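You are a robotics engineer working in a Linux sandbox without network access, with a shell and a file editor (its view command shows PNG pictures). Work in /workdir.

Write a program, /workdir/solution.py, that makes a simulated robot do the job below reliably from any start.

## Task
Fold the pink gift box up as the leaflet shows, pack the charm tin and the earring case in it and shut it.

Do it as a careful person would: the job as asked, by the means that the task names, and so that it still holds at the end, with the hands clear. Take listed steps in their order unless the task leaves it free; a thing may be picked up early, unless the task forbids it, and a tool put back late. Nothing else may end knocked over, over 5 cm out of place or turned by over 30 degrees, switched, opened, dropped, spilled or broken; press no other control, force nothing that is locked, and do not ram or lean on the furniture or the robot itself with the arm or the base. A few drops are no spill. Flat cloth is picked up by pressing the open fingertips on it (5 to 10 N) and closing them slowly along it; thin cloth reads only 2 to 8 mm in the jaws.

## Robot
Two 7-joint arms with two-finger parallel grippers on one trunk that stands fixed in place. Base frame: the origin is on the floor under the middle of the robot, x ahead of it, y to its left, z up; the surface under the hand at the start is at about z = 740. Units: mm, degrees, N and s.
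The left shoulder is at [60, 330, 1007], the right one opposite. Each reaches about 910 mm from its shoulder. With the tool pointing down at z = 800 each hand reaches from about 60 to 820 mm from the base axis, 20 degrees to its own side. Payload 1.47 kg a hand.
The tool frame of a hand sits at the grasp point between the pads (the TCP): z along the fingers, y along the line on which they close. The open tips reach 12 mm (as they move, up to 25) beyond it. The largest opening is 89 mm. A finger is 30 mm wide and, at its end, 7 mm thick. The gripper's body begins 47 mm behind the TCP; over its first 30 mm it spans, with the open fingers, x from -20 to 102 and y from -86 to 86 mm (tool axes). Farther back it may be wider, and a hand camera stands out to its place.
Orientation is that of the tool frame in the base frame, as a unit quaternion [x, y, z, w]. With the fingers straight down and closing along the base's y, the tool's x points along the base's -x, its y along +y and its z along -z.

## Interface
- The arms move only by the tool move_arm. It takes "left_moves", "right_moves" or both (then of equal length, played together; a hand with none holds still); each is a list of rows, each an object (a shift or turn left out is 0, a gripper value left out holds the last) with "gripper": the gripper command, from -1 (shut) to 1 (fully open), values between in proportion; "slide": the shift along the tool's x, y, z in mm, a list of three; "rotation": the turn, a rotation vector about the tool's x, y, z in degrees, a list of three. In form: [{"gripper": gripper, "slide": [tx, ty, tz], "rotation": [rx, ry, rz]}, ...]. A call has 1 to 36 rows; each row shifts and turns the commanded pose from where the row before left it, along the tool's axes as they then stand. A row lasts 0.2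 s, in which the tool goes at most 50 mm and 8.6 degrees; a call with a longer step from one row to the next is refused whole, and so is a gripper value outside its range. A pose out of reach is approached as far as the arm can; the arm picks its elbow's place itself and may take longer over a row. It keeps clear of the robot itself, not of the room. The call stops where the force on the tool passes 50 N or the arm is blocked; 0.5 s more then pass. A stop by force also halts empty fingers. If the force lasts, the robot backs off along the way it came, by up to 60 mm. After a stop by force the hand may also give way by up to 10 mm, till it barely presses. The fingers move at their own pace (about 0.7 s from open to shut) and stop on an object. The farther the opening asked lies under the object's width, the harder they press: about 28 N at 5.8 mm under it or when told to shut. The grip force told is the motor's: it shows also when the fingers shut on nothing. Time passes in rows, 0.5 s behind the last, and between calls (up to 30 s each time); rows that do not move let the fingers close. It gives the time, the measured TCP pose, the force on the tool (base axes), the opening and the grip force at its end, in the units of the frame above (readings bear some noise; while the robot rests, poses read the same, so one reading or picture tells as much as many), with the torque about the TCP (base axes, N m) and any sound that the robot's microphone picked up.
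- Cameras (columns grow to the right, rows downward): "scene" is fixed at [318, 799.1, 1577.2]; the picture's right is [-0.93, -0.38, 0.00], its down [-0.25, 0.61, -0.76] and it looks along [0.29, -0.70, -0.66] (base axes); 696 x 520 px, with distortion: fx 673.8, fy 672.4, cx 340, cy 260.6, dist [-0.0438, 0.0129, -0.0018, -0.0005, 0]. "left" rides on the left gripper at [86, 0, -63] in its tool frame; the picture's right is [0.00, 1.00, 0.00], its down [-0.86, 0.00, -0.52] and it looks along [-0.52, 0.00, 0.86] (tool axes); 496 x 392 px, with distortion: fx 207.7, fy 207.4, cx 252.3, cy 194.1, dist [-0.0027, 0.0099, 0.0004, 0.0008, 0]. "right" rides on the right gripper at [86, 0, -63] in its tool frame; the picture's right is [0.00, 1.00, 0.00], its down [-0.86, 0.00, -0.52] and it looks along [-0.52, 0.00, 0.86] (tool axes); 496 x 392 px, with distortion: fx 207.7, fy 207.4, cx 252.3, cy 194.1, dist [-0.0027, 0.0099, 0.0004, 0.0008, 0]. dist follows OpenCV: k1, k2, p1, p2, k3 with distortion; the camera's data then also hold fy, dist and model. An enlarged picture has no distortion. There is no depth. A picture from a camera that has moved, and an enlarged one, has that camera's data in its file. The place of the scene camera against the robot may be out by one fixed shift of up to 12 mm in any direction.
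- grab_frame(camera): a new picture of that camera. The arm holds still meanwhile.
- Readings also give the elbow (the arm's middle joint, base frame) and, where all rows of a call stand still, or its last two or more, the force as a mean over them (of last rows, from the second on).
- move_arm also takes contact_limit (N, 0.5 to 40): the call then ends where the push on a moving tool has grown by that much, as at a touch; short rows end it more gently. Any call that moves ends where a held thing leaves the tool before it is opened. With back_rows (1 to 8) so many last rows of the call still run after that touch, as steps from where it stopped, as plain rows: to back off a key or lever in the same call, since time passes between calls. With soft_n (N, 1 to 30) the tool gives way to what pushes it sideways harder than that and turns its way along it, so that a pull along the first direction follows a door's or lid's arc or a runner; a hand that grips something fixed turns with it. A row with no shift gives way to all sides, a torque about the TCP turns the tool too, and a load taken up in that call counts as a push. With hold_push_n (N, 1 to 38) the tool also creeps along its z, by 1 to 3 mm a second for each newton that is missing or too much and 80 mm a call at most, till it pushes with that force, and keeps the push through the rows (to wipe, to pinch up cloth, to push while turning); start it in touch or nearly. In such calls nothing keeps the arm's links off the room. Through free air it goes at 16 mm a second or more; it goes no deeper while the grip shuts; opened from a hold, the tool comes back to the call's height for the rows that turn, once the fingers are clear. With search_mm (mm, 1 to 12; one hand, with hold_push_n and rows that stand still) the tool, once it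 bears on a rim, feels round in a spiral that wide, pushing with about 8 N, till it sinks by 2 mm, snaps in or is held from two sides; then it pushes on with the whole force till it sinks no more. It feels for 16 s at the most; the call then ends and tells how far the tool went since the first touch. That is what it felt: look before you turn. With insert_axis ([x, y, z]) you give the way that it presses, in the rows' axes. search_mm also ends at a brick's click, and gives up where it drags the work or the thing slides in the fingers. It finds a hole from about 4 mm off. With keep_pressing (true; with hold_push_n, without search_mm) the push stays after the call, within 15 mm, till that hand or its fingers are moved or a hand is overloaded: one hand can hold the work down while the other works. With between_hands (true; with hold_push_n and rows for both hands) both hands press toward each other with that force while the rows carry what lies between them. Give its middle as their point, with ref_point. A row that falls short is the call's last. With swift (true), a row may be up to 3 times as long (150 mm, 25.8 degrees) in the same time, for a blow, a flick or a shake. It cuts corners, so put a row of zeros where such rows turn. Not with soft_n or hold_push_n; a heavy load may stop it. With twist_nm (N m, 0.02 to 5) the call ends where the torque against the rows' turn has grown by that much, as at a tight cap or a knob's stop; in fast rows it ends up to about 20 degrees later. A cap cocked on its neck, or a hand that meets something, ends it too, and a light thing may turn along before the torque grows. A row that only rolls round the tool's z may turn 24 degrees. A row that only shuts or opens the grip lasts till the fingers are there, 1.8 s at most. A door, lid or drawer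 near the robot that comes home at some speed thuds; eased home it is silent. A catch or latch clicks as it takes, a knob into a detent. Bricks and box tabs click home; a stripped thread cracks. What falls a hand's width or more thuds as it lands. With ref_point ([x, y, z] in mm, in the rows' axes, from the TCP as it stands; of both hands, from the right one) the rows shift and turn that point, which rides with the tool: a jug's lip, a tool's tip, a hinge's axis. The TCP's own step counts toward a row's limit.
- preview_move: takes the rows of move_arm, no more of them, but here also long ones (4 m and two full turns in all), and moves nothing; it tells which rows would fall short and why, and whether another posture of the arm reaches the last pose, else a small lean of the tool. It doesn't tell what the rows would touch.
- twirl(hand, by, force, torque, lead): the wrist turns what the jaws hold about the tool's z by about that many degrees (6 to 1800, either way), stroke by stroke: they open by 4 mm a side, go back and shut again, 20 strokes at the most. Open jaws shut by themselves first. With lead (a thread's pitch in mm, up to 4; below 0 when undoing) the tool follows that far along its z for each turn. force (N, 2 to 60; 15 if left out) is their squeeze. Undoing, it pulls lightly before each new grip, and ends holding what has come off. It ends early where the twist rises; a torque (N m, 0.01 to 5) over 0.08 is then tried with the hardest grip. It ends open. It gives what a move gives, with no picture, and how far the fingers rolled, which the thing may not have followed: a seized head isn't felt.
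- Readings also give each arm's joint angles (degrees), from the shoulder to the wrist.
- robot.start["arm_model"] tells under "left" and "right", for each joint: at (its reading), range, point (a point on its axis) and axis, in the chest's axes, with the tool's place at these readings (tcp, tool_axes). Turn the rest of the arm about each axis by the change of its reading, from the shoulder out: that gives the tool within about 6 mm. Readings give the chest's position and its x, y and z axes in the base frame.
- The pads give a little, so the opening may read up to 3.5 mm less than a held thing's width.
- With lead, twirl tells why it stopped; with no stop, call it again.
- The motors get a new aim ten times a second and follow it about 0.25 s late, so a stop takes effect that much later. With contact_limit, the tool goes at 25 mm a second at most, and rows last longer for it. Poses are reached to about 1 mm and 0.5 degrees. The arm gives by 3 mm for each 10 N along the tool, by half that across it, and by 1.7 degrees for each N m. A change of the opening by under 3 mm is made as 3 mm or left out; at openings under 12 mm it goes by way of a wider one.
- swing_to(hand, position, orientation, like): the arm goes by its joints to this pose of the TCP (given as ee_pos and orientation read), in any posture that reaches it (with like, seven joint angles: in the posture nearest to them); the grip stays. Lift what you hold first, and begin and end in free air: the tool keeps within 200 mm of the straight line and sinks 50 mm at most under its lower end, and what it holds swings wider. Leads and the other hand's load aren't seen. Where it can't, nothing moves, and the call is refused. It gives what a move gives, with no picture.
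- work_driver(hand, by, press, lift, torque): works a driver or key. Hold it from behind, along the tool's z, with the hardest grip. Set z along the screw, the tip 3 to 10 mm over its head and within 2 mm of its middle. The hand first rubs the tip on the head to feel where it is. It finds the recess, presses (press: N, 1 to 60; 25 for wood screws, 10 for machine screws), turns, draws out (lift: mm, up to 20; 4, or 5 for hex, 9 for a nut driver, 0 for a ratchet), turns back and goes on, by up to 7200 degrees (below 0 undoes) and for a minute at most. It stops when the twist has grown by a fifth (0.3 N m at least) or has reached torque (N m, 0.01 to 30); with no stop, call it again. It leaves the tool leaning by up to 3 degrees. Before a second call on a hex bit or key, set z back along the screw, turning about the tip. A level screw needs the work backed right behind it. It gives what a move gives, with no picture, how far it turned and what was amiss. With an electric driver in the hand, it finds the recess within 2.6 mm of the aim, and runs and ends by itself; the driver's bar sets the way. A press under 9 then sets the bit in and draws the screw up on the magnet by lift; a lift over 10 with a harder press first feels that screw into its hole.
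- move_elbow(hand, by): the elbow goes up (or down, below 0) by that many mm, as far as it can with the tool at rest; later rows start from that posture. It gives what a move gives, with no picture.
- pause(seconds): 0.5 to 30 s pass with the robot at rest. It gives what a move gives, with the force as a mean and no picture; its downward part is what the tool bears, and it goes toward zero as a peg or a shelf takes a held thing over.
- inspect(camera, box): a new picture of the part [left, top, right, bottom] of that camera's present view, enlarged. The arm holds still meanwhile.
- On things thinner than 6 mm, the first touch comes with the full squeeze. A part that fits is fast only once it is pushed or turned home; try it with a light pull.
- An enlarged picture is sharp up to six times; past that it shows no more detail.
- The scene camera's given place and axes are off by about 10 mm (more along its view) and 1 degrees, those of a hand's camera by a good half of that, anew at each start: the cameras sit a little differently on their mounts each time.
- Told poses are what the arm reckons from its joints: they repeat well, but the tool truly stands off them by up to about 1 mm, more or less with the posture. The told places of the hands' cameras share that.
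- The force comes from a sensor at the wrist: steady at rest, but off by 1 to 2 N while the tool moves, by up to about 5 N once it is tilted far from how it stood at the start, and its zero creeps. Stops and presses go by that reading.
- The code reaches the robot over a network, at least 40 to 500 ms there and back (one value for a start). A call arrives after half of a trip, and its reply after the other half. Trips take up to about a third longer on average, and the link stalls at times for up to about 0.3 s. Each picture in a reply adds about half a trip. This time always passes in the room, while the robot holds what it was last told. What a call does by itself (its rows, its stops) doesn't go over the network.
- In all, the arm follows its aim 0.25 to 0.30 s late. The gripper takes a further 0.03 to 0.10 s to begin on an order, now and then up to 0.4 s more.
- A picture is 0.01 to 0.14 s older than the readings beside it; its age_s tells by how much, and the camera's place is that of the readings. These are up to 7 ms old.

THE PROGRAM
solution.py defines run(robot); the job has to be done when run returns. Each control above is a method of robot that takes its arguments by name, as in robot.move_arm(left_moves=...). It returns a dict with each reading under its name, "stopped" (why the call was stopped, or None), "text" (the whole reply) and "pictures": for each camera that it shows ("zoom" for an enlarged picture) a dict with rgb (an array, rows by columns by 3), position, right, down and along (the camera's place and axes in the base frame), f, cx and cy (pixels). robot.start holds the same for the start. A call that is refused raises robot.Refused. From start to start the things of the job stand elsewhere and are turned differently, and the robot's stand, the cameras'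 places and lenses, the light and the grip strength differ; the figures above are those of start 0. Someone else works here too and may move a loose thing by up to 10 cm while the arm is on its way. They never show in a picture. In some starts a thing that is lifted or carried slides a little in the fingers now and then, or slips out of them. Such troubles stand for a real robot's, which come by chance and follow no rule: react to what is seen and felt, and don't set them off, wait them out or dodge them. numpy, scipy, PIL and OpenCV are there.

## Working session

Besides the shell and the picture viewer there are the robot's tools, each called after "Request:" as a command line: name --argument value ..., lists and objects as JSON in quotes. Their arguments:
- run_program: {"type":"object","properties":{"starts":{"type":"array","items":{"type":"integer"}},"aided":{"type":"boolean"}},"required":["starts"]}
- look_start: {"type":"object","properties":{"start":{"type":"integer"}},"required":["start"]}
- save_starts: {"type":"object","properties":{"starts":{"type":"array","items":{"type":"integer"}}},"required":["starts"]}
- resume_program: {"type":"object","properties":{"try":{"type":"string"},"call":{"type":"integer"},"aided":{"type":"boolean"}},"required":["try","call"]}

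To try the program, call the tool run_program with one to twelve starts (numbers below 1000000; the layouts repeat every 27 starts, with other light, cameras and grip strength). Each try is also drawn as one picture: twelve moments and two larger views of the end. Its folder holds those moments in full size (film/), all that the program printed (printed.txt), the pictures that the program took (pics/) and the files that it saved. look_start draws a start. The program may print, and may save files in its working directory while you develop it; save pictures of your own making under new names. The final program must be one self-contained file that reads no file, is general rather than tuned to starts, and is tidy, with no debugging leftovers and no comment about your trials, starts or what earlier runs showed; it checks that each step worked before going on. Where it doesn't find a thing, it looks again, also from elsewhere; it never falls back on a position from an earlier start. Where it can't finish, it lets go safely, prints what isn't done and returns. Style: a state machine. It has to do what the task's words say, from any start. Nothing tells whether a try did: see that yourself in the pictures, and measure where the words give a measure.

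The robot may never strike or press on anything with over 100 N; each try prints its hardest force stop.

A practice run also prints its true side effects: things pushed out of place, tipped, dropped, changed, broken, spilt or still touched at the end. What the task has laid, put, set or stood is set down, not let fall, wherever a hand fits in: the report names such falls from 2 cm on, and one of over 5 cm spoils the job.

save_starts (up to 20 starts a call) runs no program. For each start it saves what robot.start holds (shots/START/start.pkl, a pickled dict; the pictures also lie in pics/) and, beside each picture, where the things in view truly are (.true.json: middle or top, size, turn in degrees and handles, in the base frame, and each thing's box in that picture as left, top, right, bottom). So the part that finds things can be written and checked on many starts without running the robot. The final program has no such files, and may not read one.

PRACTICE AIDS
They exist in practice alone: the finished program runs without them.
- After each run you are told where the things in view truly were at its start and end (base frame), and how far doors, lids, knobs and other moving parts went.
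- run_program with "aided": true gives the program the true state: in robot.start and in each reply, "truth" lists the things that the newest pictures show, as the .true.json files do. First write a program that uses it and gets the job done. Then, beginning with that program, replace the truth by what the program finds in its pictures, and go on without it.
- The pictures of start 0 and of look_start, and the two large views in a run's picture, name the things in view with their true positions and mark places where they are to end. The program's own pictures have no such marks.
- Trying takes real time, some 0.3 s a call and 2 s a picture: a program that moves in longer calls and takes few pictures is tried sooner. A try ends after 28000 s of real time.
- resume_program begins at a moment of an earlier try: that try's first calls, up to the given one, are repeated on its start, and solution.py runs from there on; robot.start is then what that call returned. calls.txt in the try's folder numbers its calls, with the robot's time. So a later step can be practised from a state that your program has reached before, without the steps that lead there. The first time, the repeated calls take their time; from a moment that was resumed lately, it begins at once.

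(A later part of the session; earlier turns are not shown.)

Request:
run_program --starts '[0,10,11,12,13,14,15,16,17,18,19,25]' --aided true

```text
start 0: the program ran to its end; ended at 847 s after 320 calls; force stops 0; side effects: none; picture: runs/062_start0/film.png
truly, at the start (base frame, mm): pink gift box middle [689.0, 12.0, 741.0], turned 39.0 degrees; charm tin middle [753.0, 349.0, 748.0], turned 38.0 degrees; pink gift box inside top [687.0, 14.0, 743.0], turned 39.0 degrees; earring case middle [634.0, -217.0, 748.0], turned 26.0 degrees; pink gift box left side middle [606.0, -56.0, 741.0], turned to -0.0 degrees (shut 90.0, open 0.0); pink gift box left back ear middle [548.0, 15.0, 741.0], turned to 0.0 degrees (shut 90.0, open 0.0); pink gift box left front ear middle [665.0, -127.0, 741.0], turned to -0.0 degrees (shut 90.0, open 0.0); pink gift box left lid wing middle [499.0, 92.0, 741.0], turned to 0.0 degrees (shut 90.0, open 0.0)
truly, at the end (base frame, mm): pink gift box inside top [506.0, -28.0, 743.0], turned 1.0 degrees; pink gift box wall top middle [506.0, -93.0, 793.0], turned to 89.4 degrees (shut 90.0, open 0.0); pink gift box front wall middle [507.0, -96.0, 767.0], turned to 89.4 degrees (shut 90.0, open 0.0); pink gift box lid flap middle [506.0, -85.0, 774.0], turned to 88.0 degrees (shut 90.0, open 0.0); pink gift box inner wall middle [506.0, -89.0, 767.0], turned to 89.8 degrees (shut 90.0, open 0.0); pink gift box lid middle [506.0, -22.0, 794.0], turned to 91.5 degrees (shut 90.0, open 0.0); pink gift box left lid wing middle [429.0, -26.0, 775.0], turned to 90.1 degrees (shut 90.0, open 0.0); pink gift box back wall middle [505.0, 38.0, 767.0], turned to 87.4 degrees (shut 90.0, open 0.0); pink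 gift box left side middle [424.0, -30.0, 767.0], turned to 89.2 degrees (shut 90.0, open 0.0)
truly, parts that move: pink gift box left side turns from 90 (shut) to 0 (open) degrees: -0 at the start, -0.1 to 134.7 on the way, 89.2 at the end; pink gift box left back ear turns from 90 (shut) to 0 (open) degrees: 0 at the start, -0.9 to 172 on the way, 89.4 at the end; pink gift box left front ear turns from 90 (shut) to 0 (open) degrees: -0 at the start, -1 to 153.1 on the way, 89.6 at the end; pink gift box left lid wing turns from 90 (shut) to 0 (open) degrees: 0 at the start, 0 to 172 on the way, 90.1 at the end; pink gift box lid flap turns from 90 (shut) to 0 (open) degrees: 0 at the start, 0 to 119.7 on the way, 88 at the end; pink gift box lid turns from 90 (shut) to 0 (open) degrees: -0 at the start, -0.1 to 91.5 on the way, 91.5 at the end; pink gift box right lid wing turns from 90 (shut) to 0 (open) degrees: 0 at the start, 0 to 172 on the way, 90.4 at the end; pink gift box back wall turns from 90 (shut) to 0 (open) degrees: -0 at the start, -0.5 to 90.5 on the way, 87.4 at the end
log 040

start 10: the program ran to its end; ended at 872 s after 371 calls; force stops 0; side effects: none; picture: runs/062_start10/film.png
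truly, at the start (base frame, mm): pink gift box middle [503.0, 11.0, 741.0], turned -97.0 degrees; charm tin middle [488.0, 207.0, 748.0], turned 98.0 degrees; pink gift box inside top [505.0, 11.0, 743.0], turned -97.0 degrees; earring case middle [537.0, -240.0, 748.0], turned 128.0 degrees; pink gift box left front ear middle [425.0, 129.0, 741.0], turned to -0.0 degrees (shut 90.0, open 0.0); pink gift box left side middle [517.0, 117.0, 741.0], turned to -0.0 degrees (shut 90.0, open 0.0); pink gift box wall top middle [383.0, 27.0, 741.0], turned to -0.0 degrees (shut 90.0, open 0.0); pink gift box front wall middle [411.0, 23.0, 741.0], turned to -0.0 degrees (shut 90.0, open 0.0); pink gift box inner wall middle [355.0, 30.0, 741.0], turned to -0.0 degrees (shut 90.0, open 0.0); pink gift box right front ear middle [398.0, -83.0, 741.0], turned to -0.0 degrees (shut 90.0, open 0.0); pink gift box right side middle [489.0, -95.0, 741.0], turned to -0.0 degrees (shut 90.0, open 0.0); pink gift box left back ear middle [608.0, 105.0, 741.0], turned to 0.0 degrees (shut 90.0, open 0.0); pink gift box right back ear middle [580.0, -107.0, 741.0], turned to 0.0 degrees (shut 90.0, open 0.0); pink gift box back wall middle [595.0, -1.0, 741.0], turned to -0.0 degrees (shut 90.0, open 0.0); pink gift box left lid wing middle [696.0, 83.0, 741.0], turned to 0.0 degrees (shut 90.0, open 0.0); pink gift box right lid wing middle [671.0, -108.0, 741.0], turned to 0.0 degrees (shut 90.0, open 0.0)
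truly, at the end (base frame, mm): pink gift box inside top [504.0, -25.0, 743.0], turned 0.0 degrees; pink gift box wall top middle [505.0, -91.0, 793.0], turned to 87.6 degrees (shut 90.0, open 0.0); pink gift box front wall middle [505.0, -94.0, 767.0], turned to 89.4 degrees (shut 90.0, open 0.0); pink gift box lid flap middle [505.0, -82.0, 774.0], turned to 88.2 degrees (shut 90.0, open 0.0); pink gift box inner wall middle [505.0, -87.0, 768.0], turned to 91.6 degrees (shut 90.0, open 0.0); pink gift box back wall middle [504.0, 41.0, 767.0], turned to 87.4 degrees (shut 90.0, open 0.0); pink gift box lid middle [504.0, -20.0, 794.0], turned to 91.4 degrees (shut 90.0, open 0.0); pink gift box left lid wing middle [427.0, -24.0, 775.0], turned to 89.6 degrees (shut 90.0, open 0.0); pink gift box left side middle [422.0, -28.0, 767.0], turned to 89.1 degrees (shut 90.0, open 0.0)
truly, parts that move: pink gift box left front ear turns from 90 (shut) to 0 (open) degrees: -0 at the start, -0.4 to 154.7 on the way, 89.6 at the end; pink gift box left side turns from 90 (shut) to 0 (open) degrees: -0 at the start, -0 to 134.3 on the way, 89.1 at the end; pink gift box wall top turns from 90 (shut) to 0 (open) degrees: -0 at the start, -0 to 89.7 on the way, 87.6 at the end; pink gift box front wall turns from 90 (shut) to 0 (open) degrees: -0 at the start, -0 to 90.5 on the way, 89.4 at the end; pink gift box inner wall turns from 90 (shut) to 0 (open) degrees: -0 at the start, -0 to 110.5 on the way, 91.6 at the end; pink gift box right front ear turns from 90 (shut) to 0 (open) degrees: -0 at the start, -2.3 to 155.2 on the way, 89.6 at the end; pink gift box right side turns from 90 (shut) to 0 (open) degrees: -0 at the start, -0 to 135.6 on the way, 89.1 at the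 end; pink gift box left back ear turns from 90 (shut) to 0 (open) degrees: 0 at the start, -0.3 to 172 on the way, 89.4 at the end
log 031
Trouble in locking the front wall: the arm was stopped: passed its limit (injected)
Trouble in locking the front wall: the inner wall is not against the front wall

start 11: the program ran to its end; ended at 832 s after 311 calls; force stops 0; side effects: none; picture: runs/062_start11/film.png
truly, at the start (base frame, mm): pink gift box middle [554.0, 40.0, 741.0], turned -73.0 degrees; charm tin middle [560.0, 310.0, 748.0], turned 20.0 degrees; pink gift box inside top [556.0, 41.0, 743.0], turned -73.0 degrees; earring case middle [579.0, -214.0, 748.0], turned -45.0 degrees; pink gift box left side middle [523.0, 143.0, 741.0], turned to -0.0 degrees (shut 90.0, open 0.0); pink gift box left front ear middle [434.0, 115.0, 741.0], turned to -0.0 degrees (shut 90.0, open 0.0); pink gift box left back ear middle [611.0, 169.0, 741.0], turned to 0.0 degrees (shut 90.0, open 0.0); pink gift box right front ear middle [497.0, -89.0, 741.0], turned to -0.0 degrees (shut 90.0, open 0.0); pink gift box inner wall middle [411.0, -4.0, 741.0], turned to -0.0 degrees (shut 90.0, open 0.0); pink gift box wall top middle [439.0, 5.0, 741.0], turned to -0.0 degrees (shut 90.0, open 0.0); pink gift box front wall middle [466.0, 13.0, 741.0], turned to -0.0 degrees (shut 90.0, open 0.0); pink gift box right side middle [586.0, -62.0, 741.0], turned to -0.0 degrees (shut 90.0, open 0.0); pink gift box left lid wing middle [700.0, 186.0, 741.0], turned to 0.0 degrees (shut 90.0, open 0.0); pink gift box back wall middle [643.0, 67.0, 741.0], turned to -0.0 degrees (shut 90.0, open 0.0); pink gift box right back ear middle [674.0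, -35.0, 741.0], turned to 0.0 degrees (shut 90.0, open 0.0); pink gift box lid middle [726.0, 93.0, 741.0], turned to -0.0 degrees (shut 90.0, open 0.0)
truly, at the end (base frame, mm): pink gift box inside top [503.0, -22.0, 743.0], turned 0.0 degrees; pink gift box wall top middle [504.0, -87.0, 793.0], turned to 87.5 degrees (shut 90.0, open 0.0); pink gift box front wall middle [504.0, -91.0, 767.0], turned to 89.4 degrees (shut 90.0, open 0.0); pink gift box lid flap middle [504.0, -79.0, 773.0], turned to 88.3 degrees (shut 90.0, open 0.0); pink gift box inner wall middle [504.0, -83.0, 768.0], turned to 91.6 degrees (shut 90.0, open 0.0); pink gift box back wall middle [503.0, 44.0, 767.0], turned to 87.9 degrees (shut 90.0, open 0.0); pink gift box lid middle [503.0, -17.0, 793.0], turned to 91.4 degrees (shut 90.0, open 0.0); pink gift box left lid wing middle [427.0, -21.0, 774.0], turned to 91.5 degrees (shut 90.0, open 0.0); pink gift box left side middle [421.0, -24.0, 767.0], turned to 89.2 degrees (shut 90.0, open 0.0)
truly, parts that move: pink gift box left side turns from 90 (shut) to 0 (open) degrees: -0 at the start, -0 to 135.5 on the way, 89.2 at the end; pink gift box left front ear turns from 90 (shut) to 0 (open) degrees: -0 at the start, -2.1 to 153.1 on the way, 89.6 at the end; pink gift box left back ear turns from 90 (shut) to 0 (open) degrees: 0 at the start, -2.1 to 172 on the way, 89.5 at the end; pink gift box right front ear turns from 90 (shut) to 0 (open) degrees: -0 at the start, -1.3 to 154.3 on the way, 89.6 at the end; pink gift box inner wall turns from 90 (shut) to 0 (open) degrees: -0 at the start, -0 to 110.6 on the way, 91.6 at the end; pink gift box wall top turns from 90 (shut) to 0 (open) degrees: -0 at the start, -0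 to 89.3 on the way, 87.5 at the end; pink gift box front wall turns from 90 (shut) to 0 (open) degrees: -0 at the start, -0 to 90.5 on the way, 89.4 at the end; pink gift box right side turns from 90 (shut) to 0 (open) degrees: -0 at the start, -0 to 134.9 on the way, 89.2 at the end
log 034
Trouble in locking the front wall: the arm was stopped: passed its limit (injected)

start 12: the program ran to its end; ended at 895 s after 334 calls; force stops 0; side effects: none; picture: runs/062_start12/film.png
truly, at the start (base frame, mm): pink gift box middle [576.0, -115.0, 741.0], turned -87.0 degrees; charm tin middle [709.0, 208.0, 748.0], turned -56.0 degrees; pink gift box inside top [578.0, -115.0, 743.0], turned -87.0 degrees; earring case middle [617.0, -404.0, 748.0], turned -59.0 degrees; capsule sign middle [690.0, 610.0, 788.0], turned -90.0 degrees; sign rest middle [690.0, 610.0, 751.0], turned -90.0 degrees; pink gift box right front ear middle [489.0, -226.0, 741.0], turned to -0.0 degrees (shut 90.0, open 0.0); pink gift box right side middle [581.0, -222.0, 741.0], turned to -0.0 degrees (shut 90.0, open 0.0); pink gift box inner wall middle [427.0, -122.0, 741.0], turned to -0.0 degrees (shut 90.0, open 0.0); pink gift box wall top middle [455.0, -120.0, 741.0], turned to -0.0 degrees (shut 90.0, open 0.0); pink gift box front wall middle [484.0, -119.0, 741.0], turned to -0.0 degrees (shut 90.0, open 0.0); pink gift box right back ear middle [673.0, -218.0, 741.0], turned to 0.0 degrees (shut 90.0, open 0.0); pink gift box left front ear middle [479.0, -12.0, 741.0], turned to -0.0 degrees (shut 90.0, open 0.0); pink gift box back wall middle [669.0, -111.0, 741.0], turned to -0.0 degrees (shut 90.0, open 0.0)
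truly, at the end (base frame, mm): pink gift box inside top [509.0, -21.0, 743.0], turned -1.0 degrees; pink gift box wall top middle [509.0, -87.0, 793.0], turned to 88.0 degrees (shut 90.0, open 0.0); pink gift box front wall middle [509.0, -90.0, 767.0], turned to 89.4 degrees (shut 90.0, open 0.0); pink gift box inner wall middle [509.0, -83.0, 768.0], turned to 91.2 degrees (shut 90.0, open 0.0); pink gift box lid flap middle [509.0, -78.0, 771.0], turned to 86.9 degrees (shut 90.0, open 0.0); pink gift box back wall middle [510.0, 45.0, 767.0], turned to 87.5 degrees (shut 90.0, open 0.0); pink gift box lid middle [510.0, -16.0, 792.0], turned to 92.8 degrees (shut 90.0, open 0.0); pink gift box left side middle [428.0, -22.0, 767.0], turned to 90.7 degrees (shut 90.0, open 0.0)
truly, parts that move: pink gift box right front ear turns from 90 (shut) to 0 (open) degrees: -0 at the start, -1.4 to 151.6 on the way, 89.6 at the end; pink gift box right side turns from 90 (shut) to 0 (open) degrees: -0 at the start, -0 to 135 on the way, 90.7 at the end; pink gift box inner wall turns from 90 (shut) to 0 (open) degrees: -0 at the start, -0 to 110.9 on the way, 91.2 at the end; pink gift box wall top turns from 90 (shut) to 0 (open) degrees: -0 at the start, -0 to 90 on the way, 88 at the end; pink gift box front wall turns from 90 (shut) to 0 (open) degrees: -0 at the start, -0 to 90.5 on the way, 89.4 at the end; pink gift box right back ear turns from 90 (shut) to 0 (open) degrees: 0 at the start, -1.4 to 172 on the way, 89.5 at the end; pink gift box left front ear turns from 90 (shut) to 0 (open) degrees: -0 at the start, -0 to 155.4 on the way, 89.6 at the end; pink gift box back wall turns from 90 (shut) to 0 (open) degrees: -0 at the start, -0.6 to 90.5 on the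 way, 87.5 at the end
log 038
Trouble in making room: the charm tin came down on something
Trouble in folding the lid's wings: the left wing is not up

start 13: the program ran to its end; ended at 754 s after 297 calls; force stops 0; side effects: none; picture: runs/062_start13/film.png
truly, at the start (base frame, mm): pink gift box middle [460.0, -52.0, 741.0], turned -76.0 degrees; charm tin middle [513.0, 204.0, 748.0], turned -74.0 degrees; pink gift box inside top [461.0, -51.0, 743.0], turned -76.0 degrees; earring case middle [527.0, -331.0, 748.0], turned 77.0 degrees; pink gift box right back ear middle [574.0, -134.0, 741.0], turned to 0.0 degrees (shut 90.0, open 0.0); pink gift box right side middle [485.0, -156.0, 741.0], turned to -0.0 degrees (shut 90.0, open 0.0); pink gift box right lid wing middle [659.0, -103.0, 741.0], turned to 0.0 degrees (shut 90.0, open 0.0); pink gift box left side middle [435.0, 52.0, 741.0], turned to -0.0 degrees (shut 90.0, open 0.0); pink gift box left front ear middle [345.0, 31.0, 741.0], turned to -0.0 degrees (shut 90.0, open 0.0); pink gift box right front ear middle [395.0, -178.0, 741.0], turned to -0.0 degrees (shut 90.0, open 0.0); pink gift box left back ear middle [524.0, 74.0, 741.0], turned to 0.0 degrees (shut 90.0, open 0.0); pink gift box back wall middle [549.0, -30.0, 741.0], turned to -0.0 degrees (shut 90.0, open 0.0); pink gift box front wall middle [370.0, -73.0, 741.0], turned to -0.0 degrees (shut 90.0, open 0.0); pink gift box lid middle [634.0, -10.0, 741.0], turned to -0.0 degrees (shut 90.0, open 0.0); pink gift box wall top middle [342.0, -80.0, 741.0], turned to -0.0 degrees (shut 90.0, open 0.0); pink gift box inner wall middle [314.0, -87.0, 741.0], turned to -0.0 degrees (shut 90.0,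 open 0.0)
truly, at the end (base frame, mm): pink gift box inside top [504.0, -25.0, 743.0], turned 0.0 degrees; pink gift box wall top middle [505.0, -90.0, 793.0], turned to 89.7 degrees (shut 90.0, open 0.0); pink gift box front wall middle [505.0, -93.0, 767.0], turned to 89.4 degrees (shut 90.0, open 0.0); pink gift box inner wall middle [505.0, -86.0, 767.0], turned to 89.5 degrees (shut 90.0, open 0.0); pink gift box lid flap middle [505.0, -82.0, 772.0], turned to 87.5 degrees (shut 90.0, open 0.0); pink gift box back wall middle [504.0, 41.0, 767.0], turned to 87.5 degrees (shut 90.0, open 0.0); pink gift box lid middle [504.0, -19.0, 793.0], turned to 92.1 degrees (shut 90.0, open 0.0); pink gift box left lid wing middle [427.0, -23.0, 774.0], turned to 90.2 degrees (shut 90.0, open 0.0); pink gift box left side middle [423.0, -27.0, 767.0], turned to 90.8 degrees (shut 90.0, open 0.0)
truly, parts that move: pink gift box right back ear turns from 90 (shut) to 0 (open) degrees: 0 at the start, -2.6 to 172 on the way, 89.5 at the end; pink gift box right side turns from 90 (shut) to 0 (open) degrees: -0 at the start, -0 to 135.9 on the way, 90.9 at the end; pink gift box right lid wing turns from 90 (shut) to 0 (open) degrees: 0 at the start, 0 to 172 on the way, 90.1 at the end; pink gift box left side turns from 90 (shut) to 0 (open) degrees: -0 at the start, -0 to 135.9 on the way, 90.8 at the end; pink gift box left front ear turns from 90 (shut) to 0 (open) degrees: -0 at the start, -2.8 to 152 on the way, 89.6 at the end; pink gift box right front ear turns from 90 (shut) to 0 (open) degrees: -0 at the start, -2.6 to 152.8 on the way, 89.6 at the end; pink gift box left back ear turns from 90 (shut) to 0 (open) degrees: 0 at the start, -2.8 to 172 on the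 way, 89.5 at the end; pink gift box back wall turns from 90 (shut) to 0 (open) degrees: -0 at the start, -0.6 to 90.5 on the way, 87.5 at the end
log 036
Trouble in locking the front wall: the arm was stopped: passed its limit (injected)

start 14: the program ran to its end; ended at 1077 s after 405 calls; force stops 0; side effects: none; picture: runs/062_start14/film.png
truly, at the start (base frame, mm): pink gift box middle [548.0, 218.0, 741.0], turned -151.0 degrees; charm tin middle [729.0, 436.0, 748.0], turned -84.0 degrees; pink gift box inside top [549.0, 216.0, 743.0], turned -151.0 degrees; earring case middle [643.0, -162.0, 748.0], turned 108.0 degrees; pink gift box inner wall middle [475.0, 349.0, 741.0], turned to -0.0 degrees (shut 90.0, open 0.0); pink gift box wall top middle [489.0, 324.0, 741.0], turned to -0.0 degrees (shut 90.0, open 0.0); pink gift box front wall middle [503.0, 298.0, 741.0], turned to -0.0 degrees (shut 90.0, open 0.0); pink gift box left front ear middle [597.0, 351.0, 741.0], turned to -0.0 degrees (shut 90.0, open 0.0); pink gift box right front ear middle [410.0, 246.0, 741.0], turned to -0.0 degrees (shut 90.0, open 0.0); pink gift box left side middle [642.0, 270.0, 741.0], turned to -0.0 degrees (shut 90.0, open 0.0); pink gift box right side middle [455.0, 166.0, 741.0], turned to -0.0 degrees (shut 90.0, open 0.0); pink gift box back wall middle [593.0, 137.0, 741.0], turned to -0.0 degrees (shut 90.0, open 0.0); pink gift box left back ear middle [687.0, 190.0, 741.0], turned to 0.0 degrees (shut 90.0, open 0.0); pink gift box right back ear middle [500.0, 86.0, 741.0], turned to 0.0 degrees (shut 90.0, open 0.0); pink gift box lid middle [636.0, 61.0, 741.0], turned to -0.0 degrees (shut 90.0, open 0.0); pink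 gift box left lid wing middle [721.0, 106.0, 741.0], turned to 0.0 degrees (shut 90.0, open 0.0)
truly, at the end (base frame, mm): pink gift box inside top [505.0, -25.0, 743.0], turned 0.0 degrees; pink gift box wall top middle [505.0, -91.0, 793.0], turned to 79.6 degrees (shut 90.0, open 0.0); pink gift box front wall middle [505.0, -94.0, 767.0], turned to 89.5 degrees (shut 90.0, open 0.0); pink gift box lid flap middle [505.0, -82.0, 774.0], turned to 88.1 degrees (shut 90.0, open 0.0); pink gift box inner wall middle [505.0, -87.0, 769.0], turned to 99.5 degrees (shut 90.0, open 0.0); pink gift box back wall middle [505.0, 41.0, 767.0], turned to 87.4 degrees (shut 90.0, open 0.0); pink gift box lid middle [505.0, -20.0, 794.0], turned to 91.5 degrees (shut 90.0, open 0.0); pink gift box left lid wing middle [428.0, -23.0, 775.0], turned to 91.3 degrees (shut 90.0, open 0.0); pink gift box left side middle [423.0, -27.0, 767.0], turned to 89.1 degrees (shut 90.0, open 0.0)
truly, parts that move: pink gift box inner wall turns from 90 (shut) to 0 (open) degrees: -0 at the start, -0 to 121.7 on the way, 99.5 at the end; pink gift box wall top turns from 90 (shut) to 0 (open) degrees: -0 at the start, -0.1 to 81.5 on the way, 79.6 at the end; pink gift box front wall turns from 90 (shut) to 0 (open) degrees: -0 at the start, -0 to 90.6 on the way, 89.5 at the end; pink gift box left front ear turns from 90 (shut) to 0 (open) degrees: -0 at the start, -0.2 to 155.7 on the way, 89.6 at the end; pink gift box right front ear turns from 90 (shut) to 0 (open) degrees: -0 at the start, -0.1 to 154 on the way, 89.6 at the end; pink gift box left side turns from 90 (shut) to 0 (open) degrees: -0 at the start, -0 to 134.2 on the way, 89.1 at the end; pink gift box right side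 turns from 90 (shut) to 0 (open) degrees: -0 at the start, -0 to 134.2 on the way, 89.1 at the end; pink gift box back wall turns from 90 (shut) to 0 (open) degrees: -0 at the start, -1.1 to 90.5 on the way, 87.4 at the end
log 042
Trouble in locking the front wall: the tabs have not clicked into their slots
Trouble in locking the front wall: the inner wall is not against the front wall
Trouble in locking the front wall: the inner wall is not against the front wall
Trouble in packing the charm tin: the arm was stopped: stopped in row 20 (right hand): the arm was blocked; the commanded pose is now the measured one

start 15: the program ran to its end; ended at 667 s after 273 calls; force stops 0; side effects: none; picture: runs/062_start15/film.png
truly, at the start (base frame, mm): pink gift box middle [503.0, 45.0, 741.0], turned -117.0 degrees; charm tin middle [514.0, 266.0, 748.0], turned -28.0 degrees; pink gift box inside top [505.0, 45.0, 743.0], turned -117.0 degrees; earring case middle [449.0, -184.0, 748.0], turned -95.0 degrees; pink gift box right side middle [455.0, -50.0, 741.0], turned to -0.0 degrees (shut 90.0, open 0.0); pink gift box right back ear middle [537.0, -91.0, 741.0], turned to 0.0 degrees (shut 90.0, open 0.0); pink gift box right front ear middle [373.0, -8.0, 741.0], turned to -0.0 degrees (shut 90.0, open 0.0); pink gift box left front ear middle [469.0, 183.0, 741.0], turned to -0.0 degrees (shut 90.0, open 0.0); pink gift box inner wall middle [370.0, 113.0, 741.0], turned to -0.0 degrees (shut 90.0, open 0.0); pink gift box wall top middle [395.0, 100.0, 741.0], turned to -0.0 degrees (shut 90.0, open 0.0); pink gift box right lid wing middle [623.0, -122.0, 741.0], turned to 0.0 degrees (shut 90.0, open 0.0); pink gift box front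 wall middle [421.0, 87.0, 741.0], turned to -0.0 degrees (shut 90.0, open 0.0); pink gift box back wall middle [586.0, 4.0, 741.0], turned to -0.0 degrees (shut 90.0, open 0.0); pink gift box left side middle [552.0, 141.0, 741.0], turned to -0.0 degrees (shut 90.0, open 0.0); pink gift box lid middle [663.0, -35.0, 741.0], turned to -0.0 degrees (shut 90.0, open 0.0); pink gift box left back ear middle [634.0, 100.0, 741.0], turned to 0.0 degrees (shut 90.0, open 0.0)
truly, at the end (base frame, mm): pink gift box middle [447.0, 16.0, 742.0], turned -92.0 degrees; charm tin middle [553.0, 380.0, 748.0], turned -28.0 degrees; pink gift box inside top [449.0, 16.0, 743.0], turned -92.0 degrees; earring case middle [505.0, -335.0, 748.0], turned -95.0 degrees; pink gift box left side middle [450.0, 105.0, 766.0], turned to 74.1 degrees (shut 90.0, open 0.0); pink gift box left front ear middle [382.0, 79.0, 774.0], turned to 81.5 degrees (shut 90.0, open 0.0); pink gift box right side middle [444.0, -72.0, 766.0], turned to 74.3 degrees (shut 90.0, open 0.0); pink gift box left back ear middle [512.0, 75.0, 774.0], turned to 90.0 degrees (shut 90.0, open 0.0); pink gift box right front ear middle [378.0, -42.0, 774.0], turned to 81.1 degrees (shut 90.0, open 0.0); pink gift box right back ear middle [508.0, -47.0, 774.0], turned to 90.3 degrees (shut 90.0, open 0.0); pink gift box inner wall middle [372.0, 19.0, 799.0], turned to 68.4 degrees (shut 90.0, open 0.0); pink gift box wall top middle [349.0, 20.0, 785.0], turned to 35.3 degrees (shut 90.0, open 0.0)
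truly, parts that move: pink gift box right side turns from 90 (shut) to 0 (open) degrees: -0 at the start, -0 to 135.6 on the way, 74.3 at the end; pink gift box right back ear turns from 90 (shut) to 0 (open) degrees: 0 at the start, -2.3 to 172 on the way, 90.3 at the end; pink gift box right front ear turns from 90 (shut) to 0 (open) degrees: -0 at the start, -2.3 to 153.1 on the way, 81.1 at the end; pink gift box left front ear turns from 90 (shut) to 0 (open) degrees: -0 at the start, -0 to 152.8 on the way, 81.5 at the end; pink gift box inner wall turns from 90 (shut) to 0 (open) degrees: -0 at the start, -0 to 121.8 on the way, 68.4 at the end; pink gift box wall top turns from 90 (shut) to 0 (open) degrees: -0 at the start, -0 to 74 on the way, 35.3 at the end; pink gift box right lid wing turns from 90 (shut) to 0 (open) degrees: 0 at the start, 0 to 0.1 on the way, 0.1 at the end; pink gift box front wall turns from 90 (shut) to 0 (open) degrees: -0 at the start, -0 to 90.6 on the way, 51.9 at the end
log 035
Trouble in locking the front wall: the arm was stopped: passed its limit (injected)
Trouble in locking the front wall: the tabs have not clicked into their slots
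Trouble in locking the front wall: the tabs have not clicked into their slots
Trouble in locking the front wall: the tabs have not clicked into their slots
Not done: locking the front wall; folding the lid's wings; turning the box; folding the flap; raising the back wall; packing the charm tin; packing the earring case; shutting the lid

start 16: the program ran to its end; ended at 951 s after 379 calls; force stops 0; side effects: none; picture: runs/062_start16/film.png
truly, at the start (base frame, mm): pink gift box middle [497.0, 69.0, 741.0], turned 81.0 degrees; charm tin middle [507.0, 309.0, 748.0], turned 31.0 degrees; pink gift box inside top [495.0, 70.0, 743.0], turned 81.0 degrees; earring case middle [503.0, -259.0, 748.0], turned -161.0 degrees; pink gift box right back ear middle [424.0, 190.0, 741.0], turned to 0.0 degrees (shut 90.0, open 0.0); pink gift box right side middle [514.0, 175.0, 741.0], turned to -0.0 degrees (shut 90.0, open 0.0); pink gift box right lid wing middle [333.0, 193.0, 741.0], turned to 0.0 degrees (shut 90.0, open 0.0); pink gift box back wall middle [406.0, 84.0, 741.0], turned to -0.0 degrees (shut 90.0, open 0.0); pink gift box right front ear middle [605.0, 160.0, 741.0], turned to -0.0 degrees (shut 90.0, open 0.0); pink gift box lid middle [320.0, 98.0, 741.0], turned to -0.0 degrees (shut 90.0, open 0.0); pink gift box left side middle [480.0, -37.0, 741.0], turned to -0.0 degrees (shut 90.0, open 0.0); pink gift box front wall middle [588.0, 54.0, 741.0], turned to -0.0 degrees (shut 90.0, open 0.0); pink gift box left back ear middle [389.0, -22.0, 741.0], turned to 0.0 degrees (shut 90.0, open 0.0); pink gift box wall top middle [617.0, 50.0, 741.0], turned to 0.0 degrees (shut 90.0, open 0.0); pink gift box left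 front ear middle [571.0, -51.0, 741.0], turned to -0.0 degrees (shut 90.0, open 0.0); pink gift box lid flap middle [239.0, 111.0, 741.0], turned to -0.0 degrees (shut 90.0, open 0.0)
truly, at the end (base frame, mm): pink gift box inside top [506.0, -29.0, 743.0], turned 1.0 degrees; pink gift box wall top middle [506.0, -94.0, 793.0], turned to 88.6 degrees (shut 90.0, open 0.0); pink gift box front wall middle [506.0, -97.0, 767.0], turned to 89.4 degrees (shut 90.0, open 0.0); pink gift box inner wall middle [506.0, -90.0, 768.0], turned to 90.6 degrees (shut 90.0, open 0.0); pink gift box lid flap middle [506.0, -86.0, 772.0], turned to 87.3 degrees (shut 90.0, open 0.0); pink gift box lid middle [506.0, -23.0, 793.0], turned to 92.3 degrees (shut 90.0, open 0.0); pink gift box left lid wing middle [429.0, -27.0, 774.0], turned to 90.2 degrees (shut 90.0, open 0.0); pink gift box left side middle [424.0, -31.0, 767.0], turned to 89.3 degrees (shut 90.0, open 0.0); pink gift box back wall middle [505.0, 37.0, 767.0], turned to 87.5 degrees (shut 90.0, open 0.0)
truly, parts that move: pink gift box right back ear turns from 90 (shut) to 0 (open) degrees: 0 at the start, -2.8 to 172 on the way, 89.5 at the end; pink gift box right side turns from 90 (shut) to 0 (open) degrees: -0 at the start, -0 to 135.9 on the way, 89.3 at the end; pink gift box right lid wing turns from 90 (shut) to 0 (open) degrees: 0 at the start, 0 to 172 on the way, 89.9 at the end; pink gift box back wall turns from 90 (shut) to 0 (open) degrees: -0 at the start, -0.7 to 90.5 on the way, 87.5 at the end; pink gift box right front ear turns from 90 (shut) to 0 (open) degrees: -0 at the start, -2.8 to 152.5 on the way, 89.6 at the end; pink gift box lid turns from 90 (shut) to 0 (open) degrees: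 -0 at the start, -0.1 to 92.3 on the way, 92.3 at the end; pink gift box left side turns from 90 (shut) to 0 (open) degrees: -0 at the start, -0 to 135.1 on the way, 89.3 at the end; pink gift box front wall turns from 90 (shut) to 0 (open) degrees: -0 at the start, -0 to 90.5 on the way, 89.4 at the end
log 033
Trouble in packing the charm tin: the charm tin is not in the fingers
Trouble in shutting the lid: the arm was stopped: passed its limit (injected)

start 17: the program ran to its end; ended at 1003 s after 381 calls; force stops 0; side effects: none; picture: runs/062_start17/film.png
truly, at the start (base frame, mm): pink gift box middle [583.0, -24.0, 741.0], turned 101.0 degrees; charm tin middle [611.0, 208.0, 748.0], turned 85.0 degrees; pink gift box inside top [581.0, -24.0, 743.0], turned 101.0 degrees; earring case middle [658.0, -305.0, 748.0], turned -153.0 degrees; pink gift box left side middle [602.0, -129.0, 741.0], turned to -0.0 degrees (shut 90.0, open 0.0); pink gift box left back ear middle [512.0, -146.0, 741.0], turned to 0.0 degrees (shut 90.0, open 0.0); pink gift box right back ear middle [473.0, 64.0, 741.0], turned to 0.0 degrees (shut 90.0, open 0.0); pink gift box left front ear middle [693.0, -112.0, 741.0], turned to -0.0 degrees (shut 90.0, open 0.0); pink gift box right lid wing middle [386.0, 37.0, 741.0], turned to 0.0 degrees (shut 90.0, open 0.0); pink gift box left lid wing middle [421.0, -152.0, 741.0], turned to 0.0 degrees (shut 90.0, open 0.0); pink gift box right side middle [563.0, 81.0, 741.0], turned to -0.0 degrees (shut 90.0, open 0.0); pink gift box back wall middle [492.0, -41.0, 741.0], turned to -0.0 degrees (shut 90.0, open 0.0); pink gift box lid middle [406.0, -57.0, 741.0], turned to -0.0 degrees (shut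 90.0, open 0.0); pink gift box right front ear middle [654.0, 98.0, 741.0], turned to -0.0 degrees (shut 90.0, open 0.0); pink gift box front wall middle [673.0, -7.0, 741.0], turned to -0.0 degrees (shut 90.0, open 0.0); pink gift box wall top middle [702.0, -2.0, 741.0], turned to -0.0 degrees (shut 90.0, open 0.0)
truly, at the end (base frame, mm): pink gift box inside top [504.0, -27.0, 743.0], turned 1.0 degrees; pink gift box wall top middle [505.0, -92.0, 793.0], turned to 88.0 degrees (shut 90.0, open 0.0); pink gift box front wall middle [505.0, -95.0, 767.0], turned to 89.4 degrees (shut 90.0, open 0.0); pink gift box lid flap middle [504.0, -84.0, 773.0], turned to 87.9 degrees (shut 90.0, open 0.0); pink gift box inner wall middle [505.0, -88.0, 768.0], turned to 91.2 degrees (shut 90.0, open 0.0); pink gift box lid middle [504.0, -21.0, 793.0], turned to 91.7 degrees (shut 90.0, open 0.0); pink gift box back wall middle [503.0, 39.0, 767.0], turned to 87.4 degrees (shut 90.0, open 0.0); pink gift box left lid wing middle [427.0, -25.0, 774.0], turned to 89.1 degrees (shut 90.0, open 0.0); pink gift box left side middle [422.0, -29.0, 767.0], turned to 89.2 degrees (shut 90.0, open 0.0)
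truly, parts that move: pink gift box left side turns from 90 (shut) to 0 (open) degrees: -0 at the start, -0 to 134.3 on the way, 89.2 at the end; pink gift box left back ear turns from 90 (shut) to 0 (open) degrees: 0 at the start, -0.4 to 172 on the way, 89.4 at the end; pink gift box right back ear turns from 90 (shut) to 0 (open) degrees: 0 at the start, -2.6 to 172 on the way, 89.4 at the end; pink gift box left front ear turns from 90 (shut) to 0 (open) degrees: -0 at the start, -0.4 to 154.1 on the way, 89.6 at the end; pink gift box right lid wing turns from 90 (shut) to 0 (open) degrees: 0 at the start, 0 to 172 on the way, 89.2 at the end; pink gift box left lid wing turns from 90 (shut) to 0 (open) degrees: 0 at the start, 0 to 172 on the way, 89.1 at the end; pink gift box right side turns from 90 (shut) to 0 (open) degrees: -0 at the start, -0 to 135.8 on the way, 89.2 at the end; pink gift box back wall turns from 90 (shut) to 0 (open) degrees: -0 at the start, -0.7 to 90.5 on the way, 87.4 at the end
log 032
Trouble in shutting the lid: the arm was stopped: passed its limit (injected)

start 18: the program ran to its end; ended at 837 s after 312 calls; force stops 0; side effects: none; picture: runs/062_start18/film.png
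truly, at the start (base frame, mm): pink gift box middle [541.0, 60.0, 741.0], turned -72.0 degrees; charm tin middle [542.0, 332.0, 748.0], turned -116.0 degrees; pink gift box inside top [542.0, 61.0, 743.0], turned -72.0 degrees; earring case middle [461.0, -260.0, 748.0], turned -145.0 degrees; pink gift box right front ear middle [486.0, -70.0, 741.0], turned to -0.0 degrees (shut 90.0, open 0.0); pink gift box left front ear middle [420.0, 133.0, 741.0], turned to -0.0 degrees (shut 90.0, open 0.0); pink gift box inner wall middle [399.0, 14.0, 741.0], turned to -0.0 degrees (shut 90.0, open 0.0); pink gift box wall top middle [426.0, 23.0, 741.0], turned to -0.0 degrees (shut 90.0, open 0.0); pink gift box left side middle [507.0, 162.0, 741.0], turned to -0.0 degrees (shut 90.0, open 0.0); pink gift box right side middle [574.0, -41.0, 741.0], turned to -0.0 degrees (shut 90.0, open 0.0); pink gift box front wall middle [453.0, 32.0, 741.0], turned to -0.0 degrees (shut 90.0, open 0.0); pink gift box left back ear middle [595.0, 191.0, 741.0], turned to 0.0 degrees (shut 90.0, open 0.0); pink gift box right back ear middle [661.0, -13.0, 741.0], turned to 0.0 degrees (shut 90.0, open 0.0); pink gift box back wall middle [628.0, 89.0, 741.0], turned to -0.0 degrees (shut 90.0, open 0.0); pink gift box left lid wing middle [684.0, 208.0, 741.0], turned to 0.0 degrees (shut 90.0, open 0.0)
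truly, at the end (base frame, mm): pink gift box inside top [504.0, -23.0, 743.0], turned 0.0 degrees; pink gift box wall top middle [504.0, -88.0, 793.0], turned to 81.3 degrees (shut 90.0, open 0.0); pink gift box front wall middle [504.0, -91.0, 767.0], turned to 89.5 degrees (shut 90.0, open 0.0); pink gift box lid flap middle [504.0, -80.0, 775.0], turned to 88.5 degrees (shut 90.0, open 0.0); pink gift box inner wall middle [504.0, -84.0, 768.0], turned to 97.8 degrees (shut 90.0, open 0.0); pink gift box back wall middle [504.0, 43.0, 767.0], turned to 87.4 degrees (shut 90.0, open 0.0); pink gift box lid middle [504.0, -17.0, 794.0], turned to 90.9 degrees (shut 90.0, open 0.0); pink gift box left lid wing middle [428.0, -21.0, 775.0], turned to 90.9 degrees (shut 90.0, open 0.0); pink gift box left side middle [422.0, -24.0, 767.0], turned to 89.1 degrees (shut 90.0, open 0.0)
truly, parts that move: pink gift box right front ear turns from 90 (shut) to 0 (open) degrees: -0 at the start, -1.6 to 154.3 on the way, 89.6 at the end; pink gift box left front ear turns from 90 (shut) to 0 (open) degrees: -0 at the start, -2.1 to 152.7 on the way, 89.6 at the end; pink gift box inner wall turns from 90 (shut) to 0 (open) degrees: -0 at the start, -0 to 111.1 on the way, 97.8 at the end; pink gift box wall top turns from 90 (shut) to 0 (open) degrees: -0 at the start, -0 to 83 on the way, 81.3 at the end; pink gift box left side turns from 90 (shut) to 0 (open) degrees: -0 at the start, -0 to 135.4 on the way, 89.1 at the end; pink gift box right side turns from 90 (shut) to 0 (open) degrees: -0 at the start, -0 to 135.2 on the way, 89.1 at the end; pink gift box front wall turns from 90 (shut) to 0 (open) degrees: -0 at the start, -0 to 90.5 on the way, 89.5 at the end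; pink gift box left back ear turns from 90 (shut) to 0 (open) degrees: 0 at the start, -2.1 to 171.9 on the way, 89.4 at the end
log 037
Trouble in folding the ears: the arm was stopped: passed its limit (injected)
Trouble in raising the back wall: the arm was stopped: passed its limit (injected)

start 19: the program ran to its end; ended at 521 s after 194 calls; force stops 0; side effects: none; picture: runs/062_start19/film.png
truly, at the start (base frame, mm): pink gift box middle [508.0, -231.0, 741.0], turned 101.0 degrees; charm tin middle [513.0, 83.0, 748.0], turned 98.0 degrees; pink gift box inside top [506.0, -232.0, 743.0], turned 101.0 degrees; earring case middle [510.0, -455.0, 748.0], turned 105.0 degrees; pink gift box left back ear middle [439.0, -354.0, 741.0], turned to 0.0 degrees (shut 90.0, open 0.0); pink gift box left side middle [529.0, -337.0, 741.0], turned to -0.0 degrees (shut 90.0, open 0.0); pink gift box left lid wing middle [348.0, -361.0, 741.0], turned to 0.0 degrees (shut 90.0, open 0.0); pink gift box right back ear middle [397.0, -144.0, 741.0], turned to 0.0 degrees (shut 90.0, open 0.0); pink gift box right side middle [487.0, -126.0, 741.0], turned to -0.0 degrees (shut 90.0, open 0.0); pink gift box left front ear middle [620.0, -318.0, 741.0], turned to -0.0 degrees (shut 90.0, open 0.0); pink gift box right lid wing middle [310.0, -173.0, 741.0], turned to 0.0 degrees (shut 90.0, open 0.0); pink gift box back wall middle [417.0, -250.0, 741.0], turned to -0.0 degrees (shut 90.0, open 0.0); pink gift box right front ear middle [578.0, -108.0, 741.0], turned to -0.0 degrees (shut 90.0, open 0.0); pink gift box lid middle [332.0, -267.0, 741.0], turned to -0.0 degrees (shut 90.0, open 0.0); pink gift box front wall middle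 [598.0, -213.0, 741.0], turned to -0.0 degrees (shut 90.0, open 0.0); pink gift box lid flap middle [251.0, -283.0, 741.0], turned to -0.0 degrees (shut 90.0, open 0.0)
truly, at the end (base frame, mm): pink gift box middle [450.0, 5.0, 741.0], turned -97.0 degrees; charm tin middle [552.0, 381.0, 748.0], turned 98.0 degrees; pink gift box inside top [451.0, 5.0, 743.0], turned -97.0 degrees; earring case middle [700.0, -440.0, 748.0], turned 105.0 degrees; pink gift box left front ear middle [372.0, 123.0, 742.0], turned to 0.1 degrees (shut 90.0, open 0.0); pink gift box left side middle [463.0, 111.0, 741.0], turned to -0.0 degrees (shut 90.0, open 0.0); pink gift box right side middle [436.0, -101.0, 742.0], turned to 0.0 degrees (shut 90.0, open 0.0); pink gift box right back ear middle [527.0, -113.0, 742.0], turned to 0.1 degrees (shut 90.0, open 0.0); pink gift box right front ear middle [344.0, -89.0, 742.0], turned to 0.2 degrees (shut 90.0, open 0.0); pink gift box left back ear middle [554.0, 99.0, 742.0], turned to 0.2 degrees (shut 90.0, open 0.0); pink gift box right lid wing middle [618.0, -114.0, 742.0], turned to 0.8 degrees (shut 90.0, open 0.0)
truly, parts that move: pink gift box left back ear turns from 90 (shut) to 0 (open) degrees: 0 at the start, 0 to 0.2 on the way, 0.2 at the end; pink gift box left side turns from 90 (shut) to 0 (open) degrees: -0 at the start, -0 to 0.2 on the way, -0 at the end; pink gift box left lid wing turns from 90 (shut) to 0 (open) degrees: 0 at the start, 0 to 0.3 on the way, 0.3 at the end; pink gift box right back ear turns from 90 (shut) to 0 (open) degrees: 0 at the start, 0 to 0.8 on the way, 0.1 at the end; pink gift box right side turns from 90 (shut) to 0 (open) degrees: -0 at the start, -0 to 0.2 on the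 way, 0 at the end; pink gift box left front ear turns from 90 (shut) to 0 (open) degrees: -0 at the start, -0 to 0.1 on the way, 0.1 at the end; pink gift box right lid wing turns from 90 (shut) to 0 (open) degrees: 0 at the start, 0 to 0.9 on the way, 0.8 at the end; pink gift box back wall turns from 90 (shut) to 0 (open) degrees: -0 at the start, -0 to 0.1 on the way, 0 at the end
log 039
Trouble in placing the blank: the arm was stopped: stopped in row 9 (left hand): the arm was blocked (arm near the other arm); the commanded pose is now the measured one
Trouble in placing the blank: the blank does not follow the fingers
Trouble in placing the blank: the blank does not follow the fingers
Trouble in placing the blank: the blank does not follow the fingers
Not done: placing the blank; folding the sides; folding the ears; locking the front wall; folding the lid's wings; turning the box; folding the flap; raising the back wall; packing the charm tin; packing the earring case; shutting the lid

start 25: the program ran to its end; ended at 661 s after 281 calls; force stops 0; side effects: none; picture: runs/062_start25/film.png
truly, at the start (base frame, mm): pink gift box middle [568.0, -69.0, 741.0], turned -83.0 degrees; charm tin middle [517.0, 131.0, 748.0], turned -117.0 degrees; pink gift box inside top [570.0, -68.0, 743.0], turned -83.0 degrees; earring case middle [722.0, -265.0, 748.0], turned -59.0 degrees; pink gift box left front ear middle [464.0, 27.0, 741.0], turned to -0.0 degrees (shut 90.0, open 0.0); pink gift box left side middle [556.0, 38.0, 741.0], turned to -0.0 degrees (shut 90.0, open 0.0); pink gift box right front ear middle [489.0, -186.0, 741.0], turned to -0.0 degrees (shut 90.0, open 0.0); pink gift box inner wall middle [419.0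, -86.0, 741.0], turned to -0.0 degrees (shut 90.0, open 0.0); pink gift box wall top middle [448.0, -83.0, 741.0], turned to -0.0 degrees (shut 90.0, open 0.0); pink gift box front wall middle [476.0, -79.0, 741.0], turned to -0.0 degrees (shut 90.0, open 0.0); pink gift box right side middle [580.0, -175.0, 741.0], turned to -0.0 degrees (shut 90.0, open 0.0); pink gift box left back ear middle [647.0, 48.0, 741.0], turned to 0.0 degrees (shut 90.0, open 0.0); pink gift box back wall middle [660.0, -58.0, 741.0], turned to -0.0 degrees (shut 90.0, open 0.0); pink gift box right back ear middle [672.0, -164.0, 741.0], turned to 0.0 degrees (shut 90.0, open 0.0); pink gift box left lid wing middle [738.0, 48.0, 741.0], turned to 0.0 degrees (shut 90.0, open 0.0)
truly, at the end (base frame, mm): pink gift box inside top [504.0, -24.0, 743.0], turned 0.0 degrees; pink gift box wall top middle [504.0, -89.0, 793.0], turned to 88.8 degrees (shut 90.0, open 0.0); pink gift box front wall middle [504.0, -92.0, 767.0], turned to 89.4 degrees (shut 90.0, open 0.0); pink gift box lid flap middle [504.0, -81.0, 773.0], turned to 88.0 degrees (shut 90.0, open 0.0); pink gift box inner wall middle [504.0, -85.0, 767.0], turned to 90.4 degrees (shut 90.0, open 0.0); pink gift box back wall middle [504.0, 42.0, 767.0], turned to 87.4 degrees (shut 90.0, open 0.0); pink gift box lid middle [504.0, -18.0, 793.0], turned to 91.6 degrees (shut 90.0, open 0.0); pink gift box left lid wing middle [427.0, -22.0, 775.0], turned to 89.7 degrees (shut 90.0, open 0.0); pink gift box left side middle [422.0, -26.0, 767.0], turned to 89.2 degrees (shut 90.0, open 0.0)
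truly, parts that move: pink gift box left front ear turns from 90 (shut) to 0 (open) degrees: -0 at the start, -1.5 to 152.5 on the way, 89.6 at the end; pink gift box left side turns from 90 (shut) to 0 (open) degrees: -0 at the start, -0 to 135.1 on the way, 89.2 at the end; pink gift box right front ear turns from 90 (shut) to 0 (open) degrees: -0 at the start, -0 to 152.9 on the way, 89.6 at the end; pink gift box inner wall turns from 90 (shut) to 0 (open) degrees: -0 at the start, -0 to 109.9 on the way, 90.4 at the end; pink gift box wall top turns from 90 (shut) to 0 (open) degrees: -0 at the start, -0 to 95.6 on the way, 88.8 at the end; pink gift box front wall turns from 90 (shut) to 0 (open) degrees: -0 at the start, -0 to 90.5 on the way, 89.4 at the end; pink gift box right side turns from 90 (shut) to 0 (open) degrees: -0 at the start, -0 to 134.1 on the way, 89.2 at the end; pink gift box left back ear turns from 90 (shut) to 0 (open) degrees: 0 at the start, -1.5 to 172 on the way, 89.4 at the end
log 041
```

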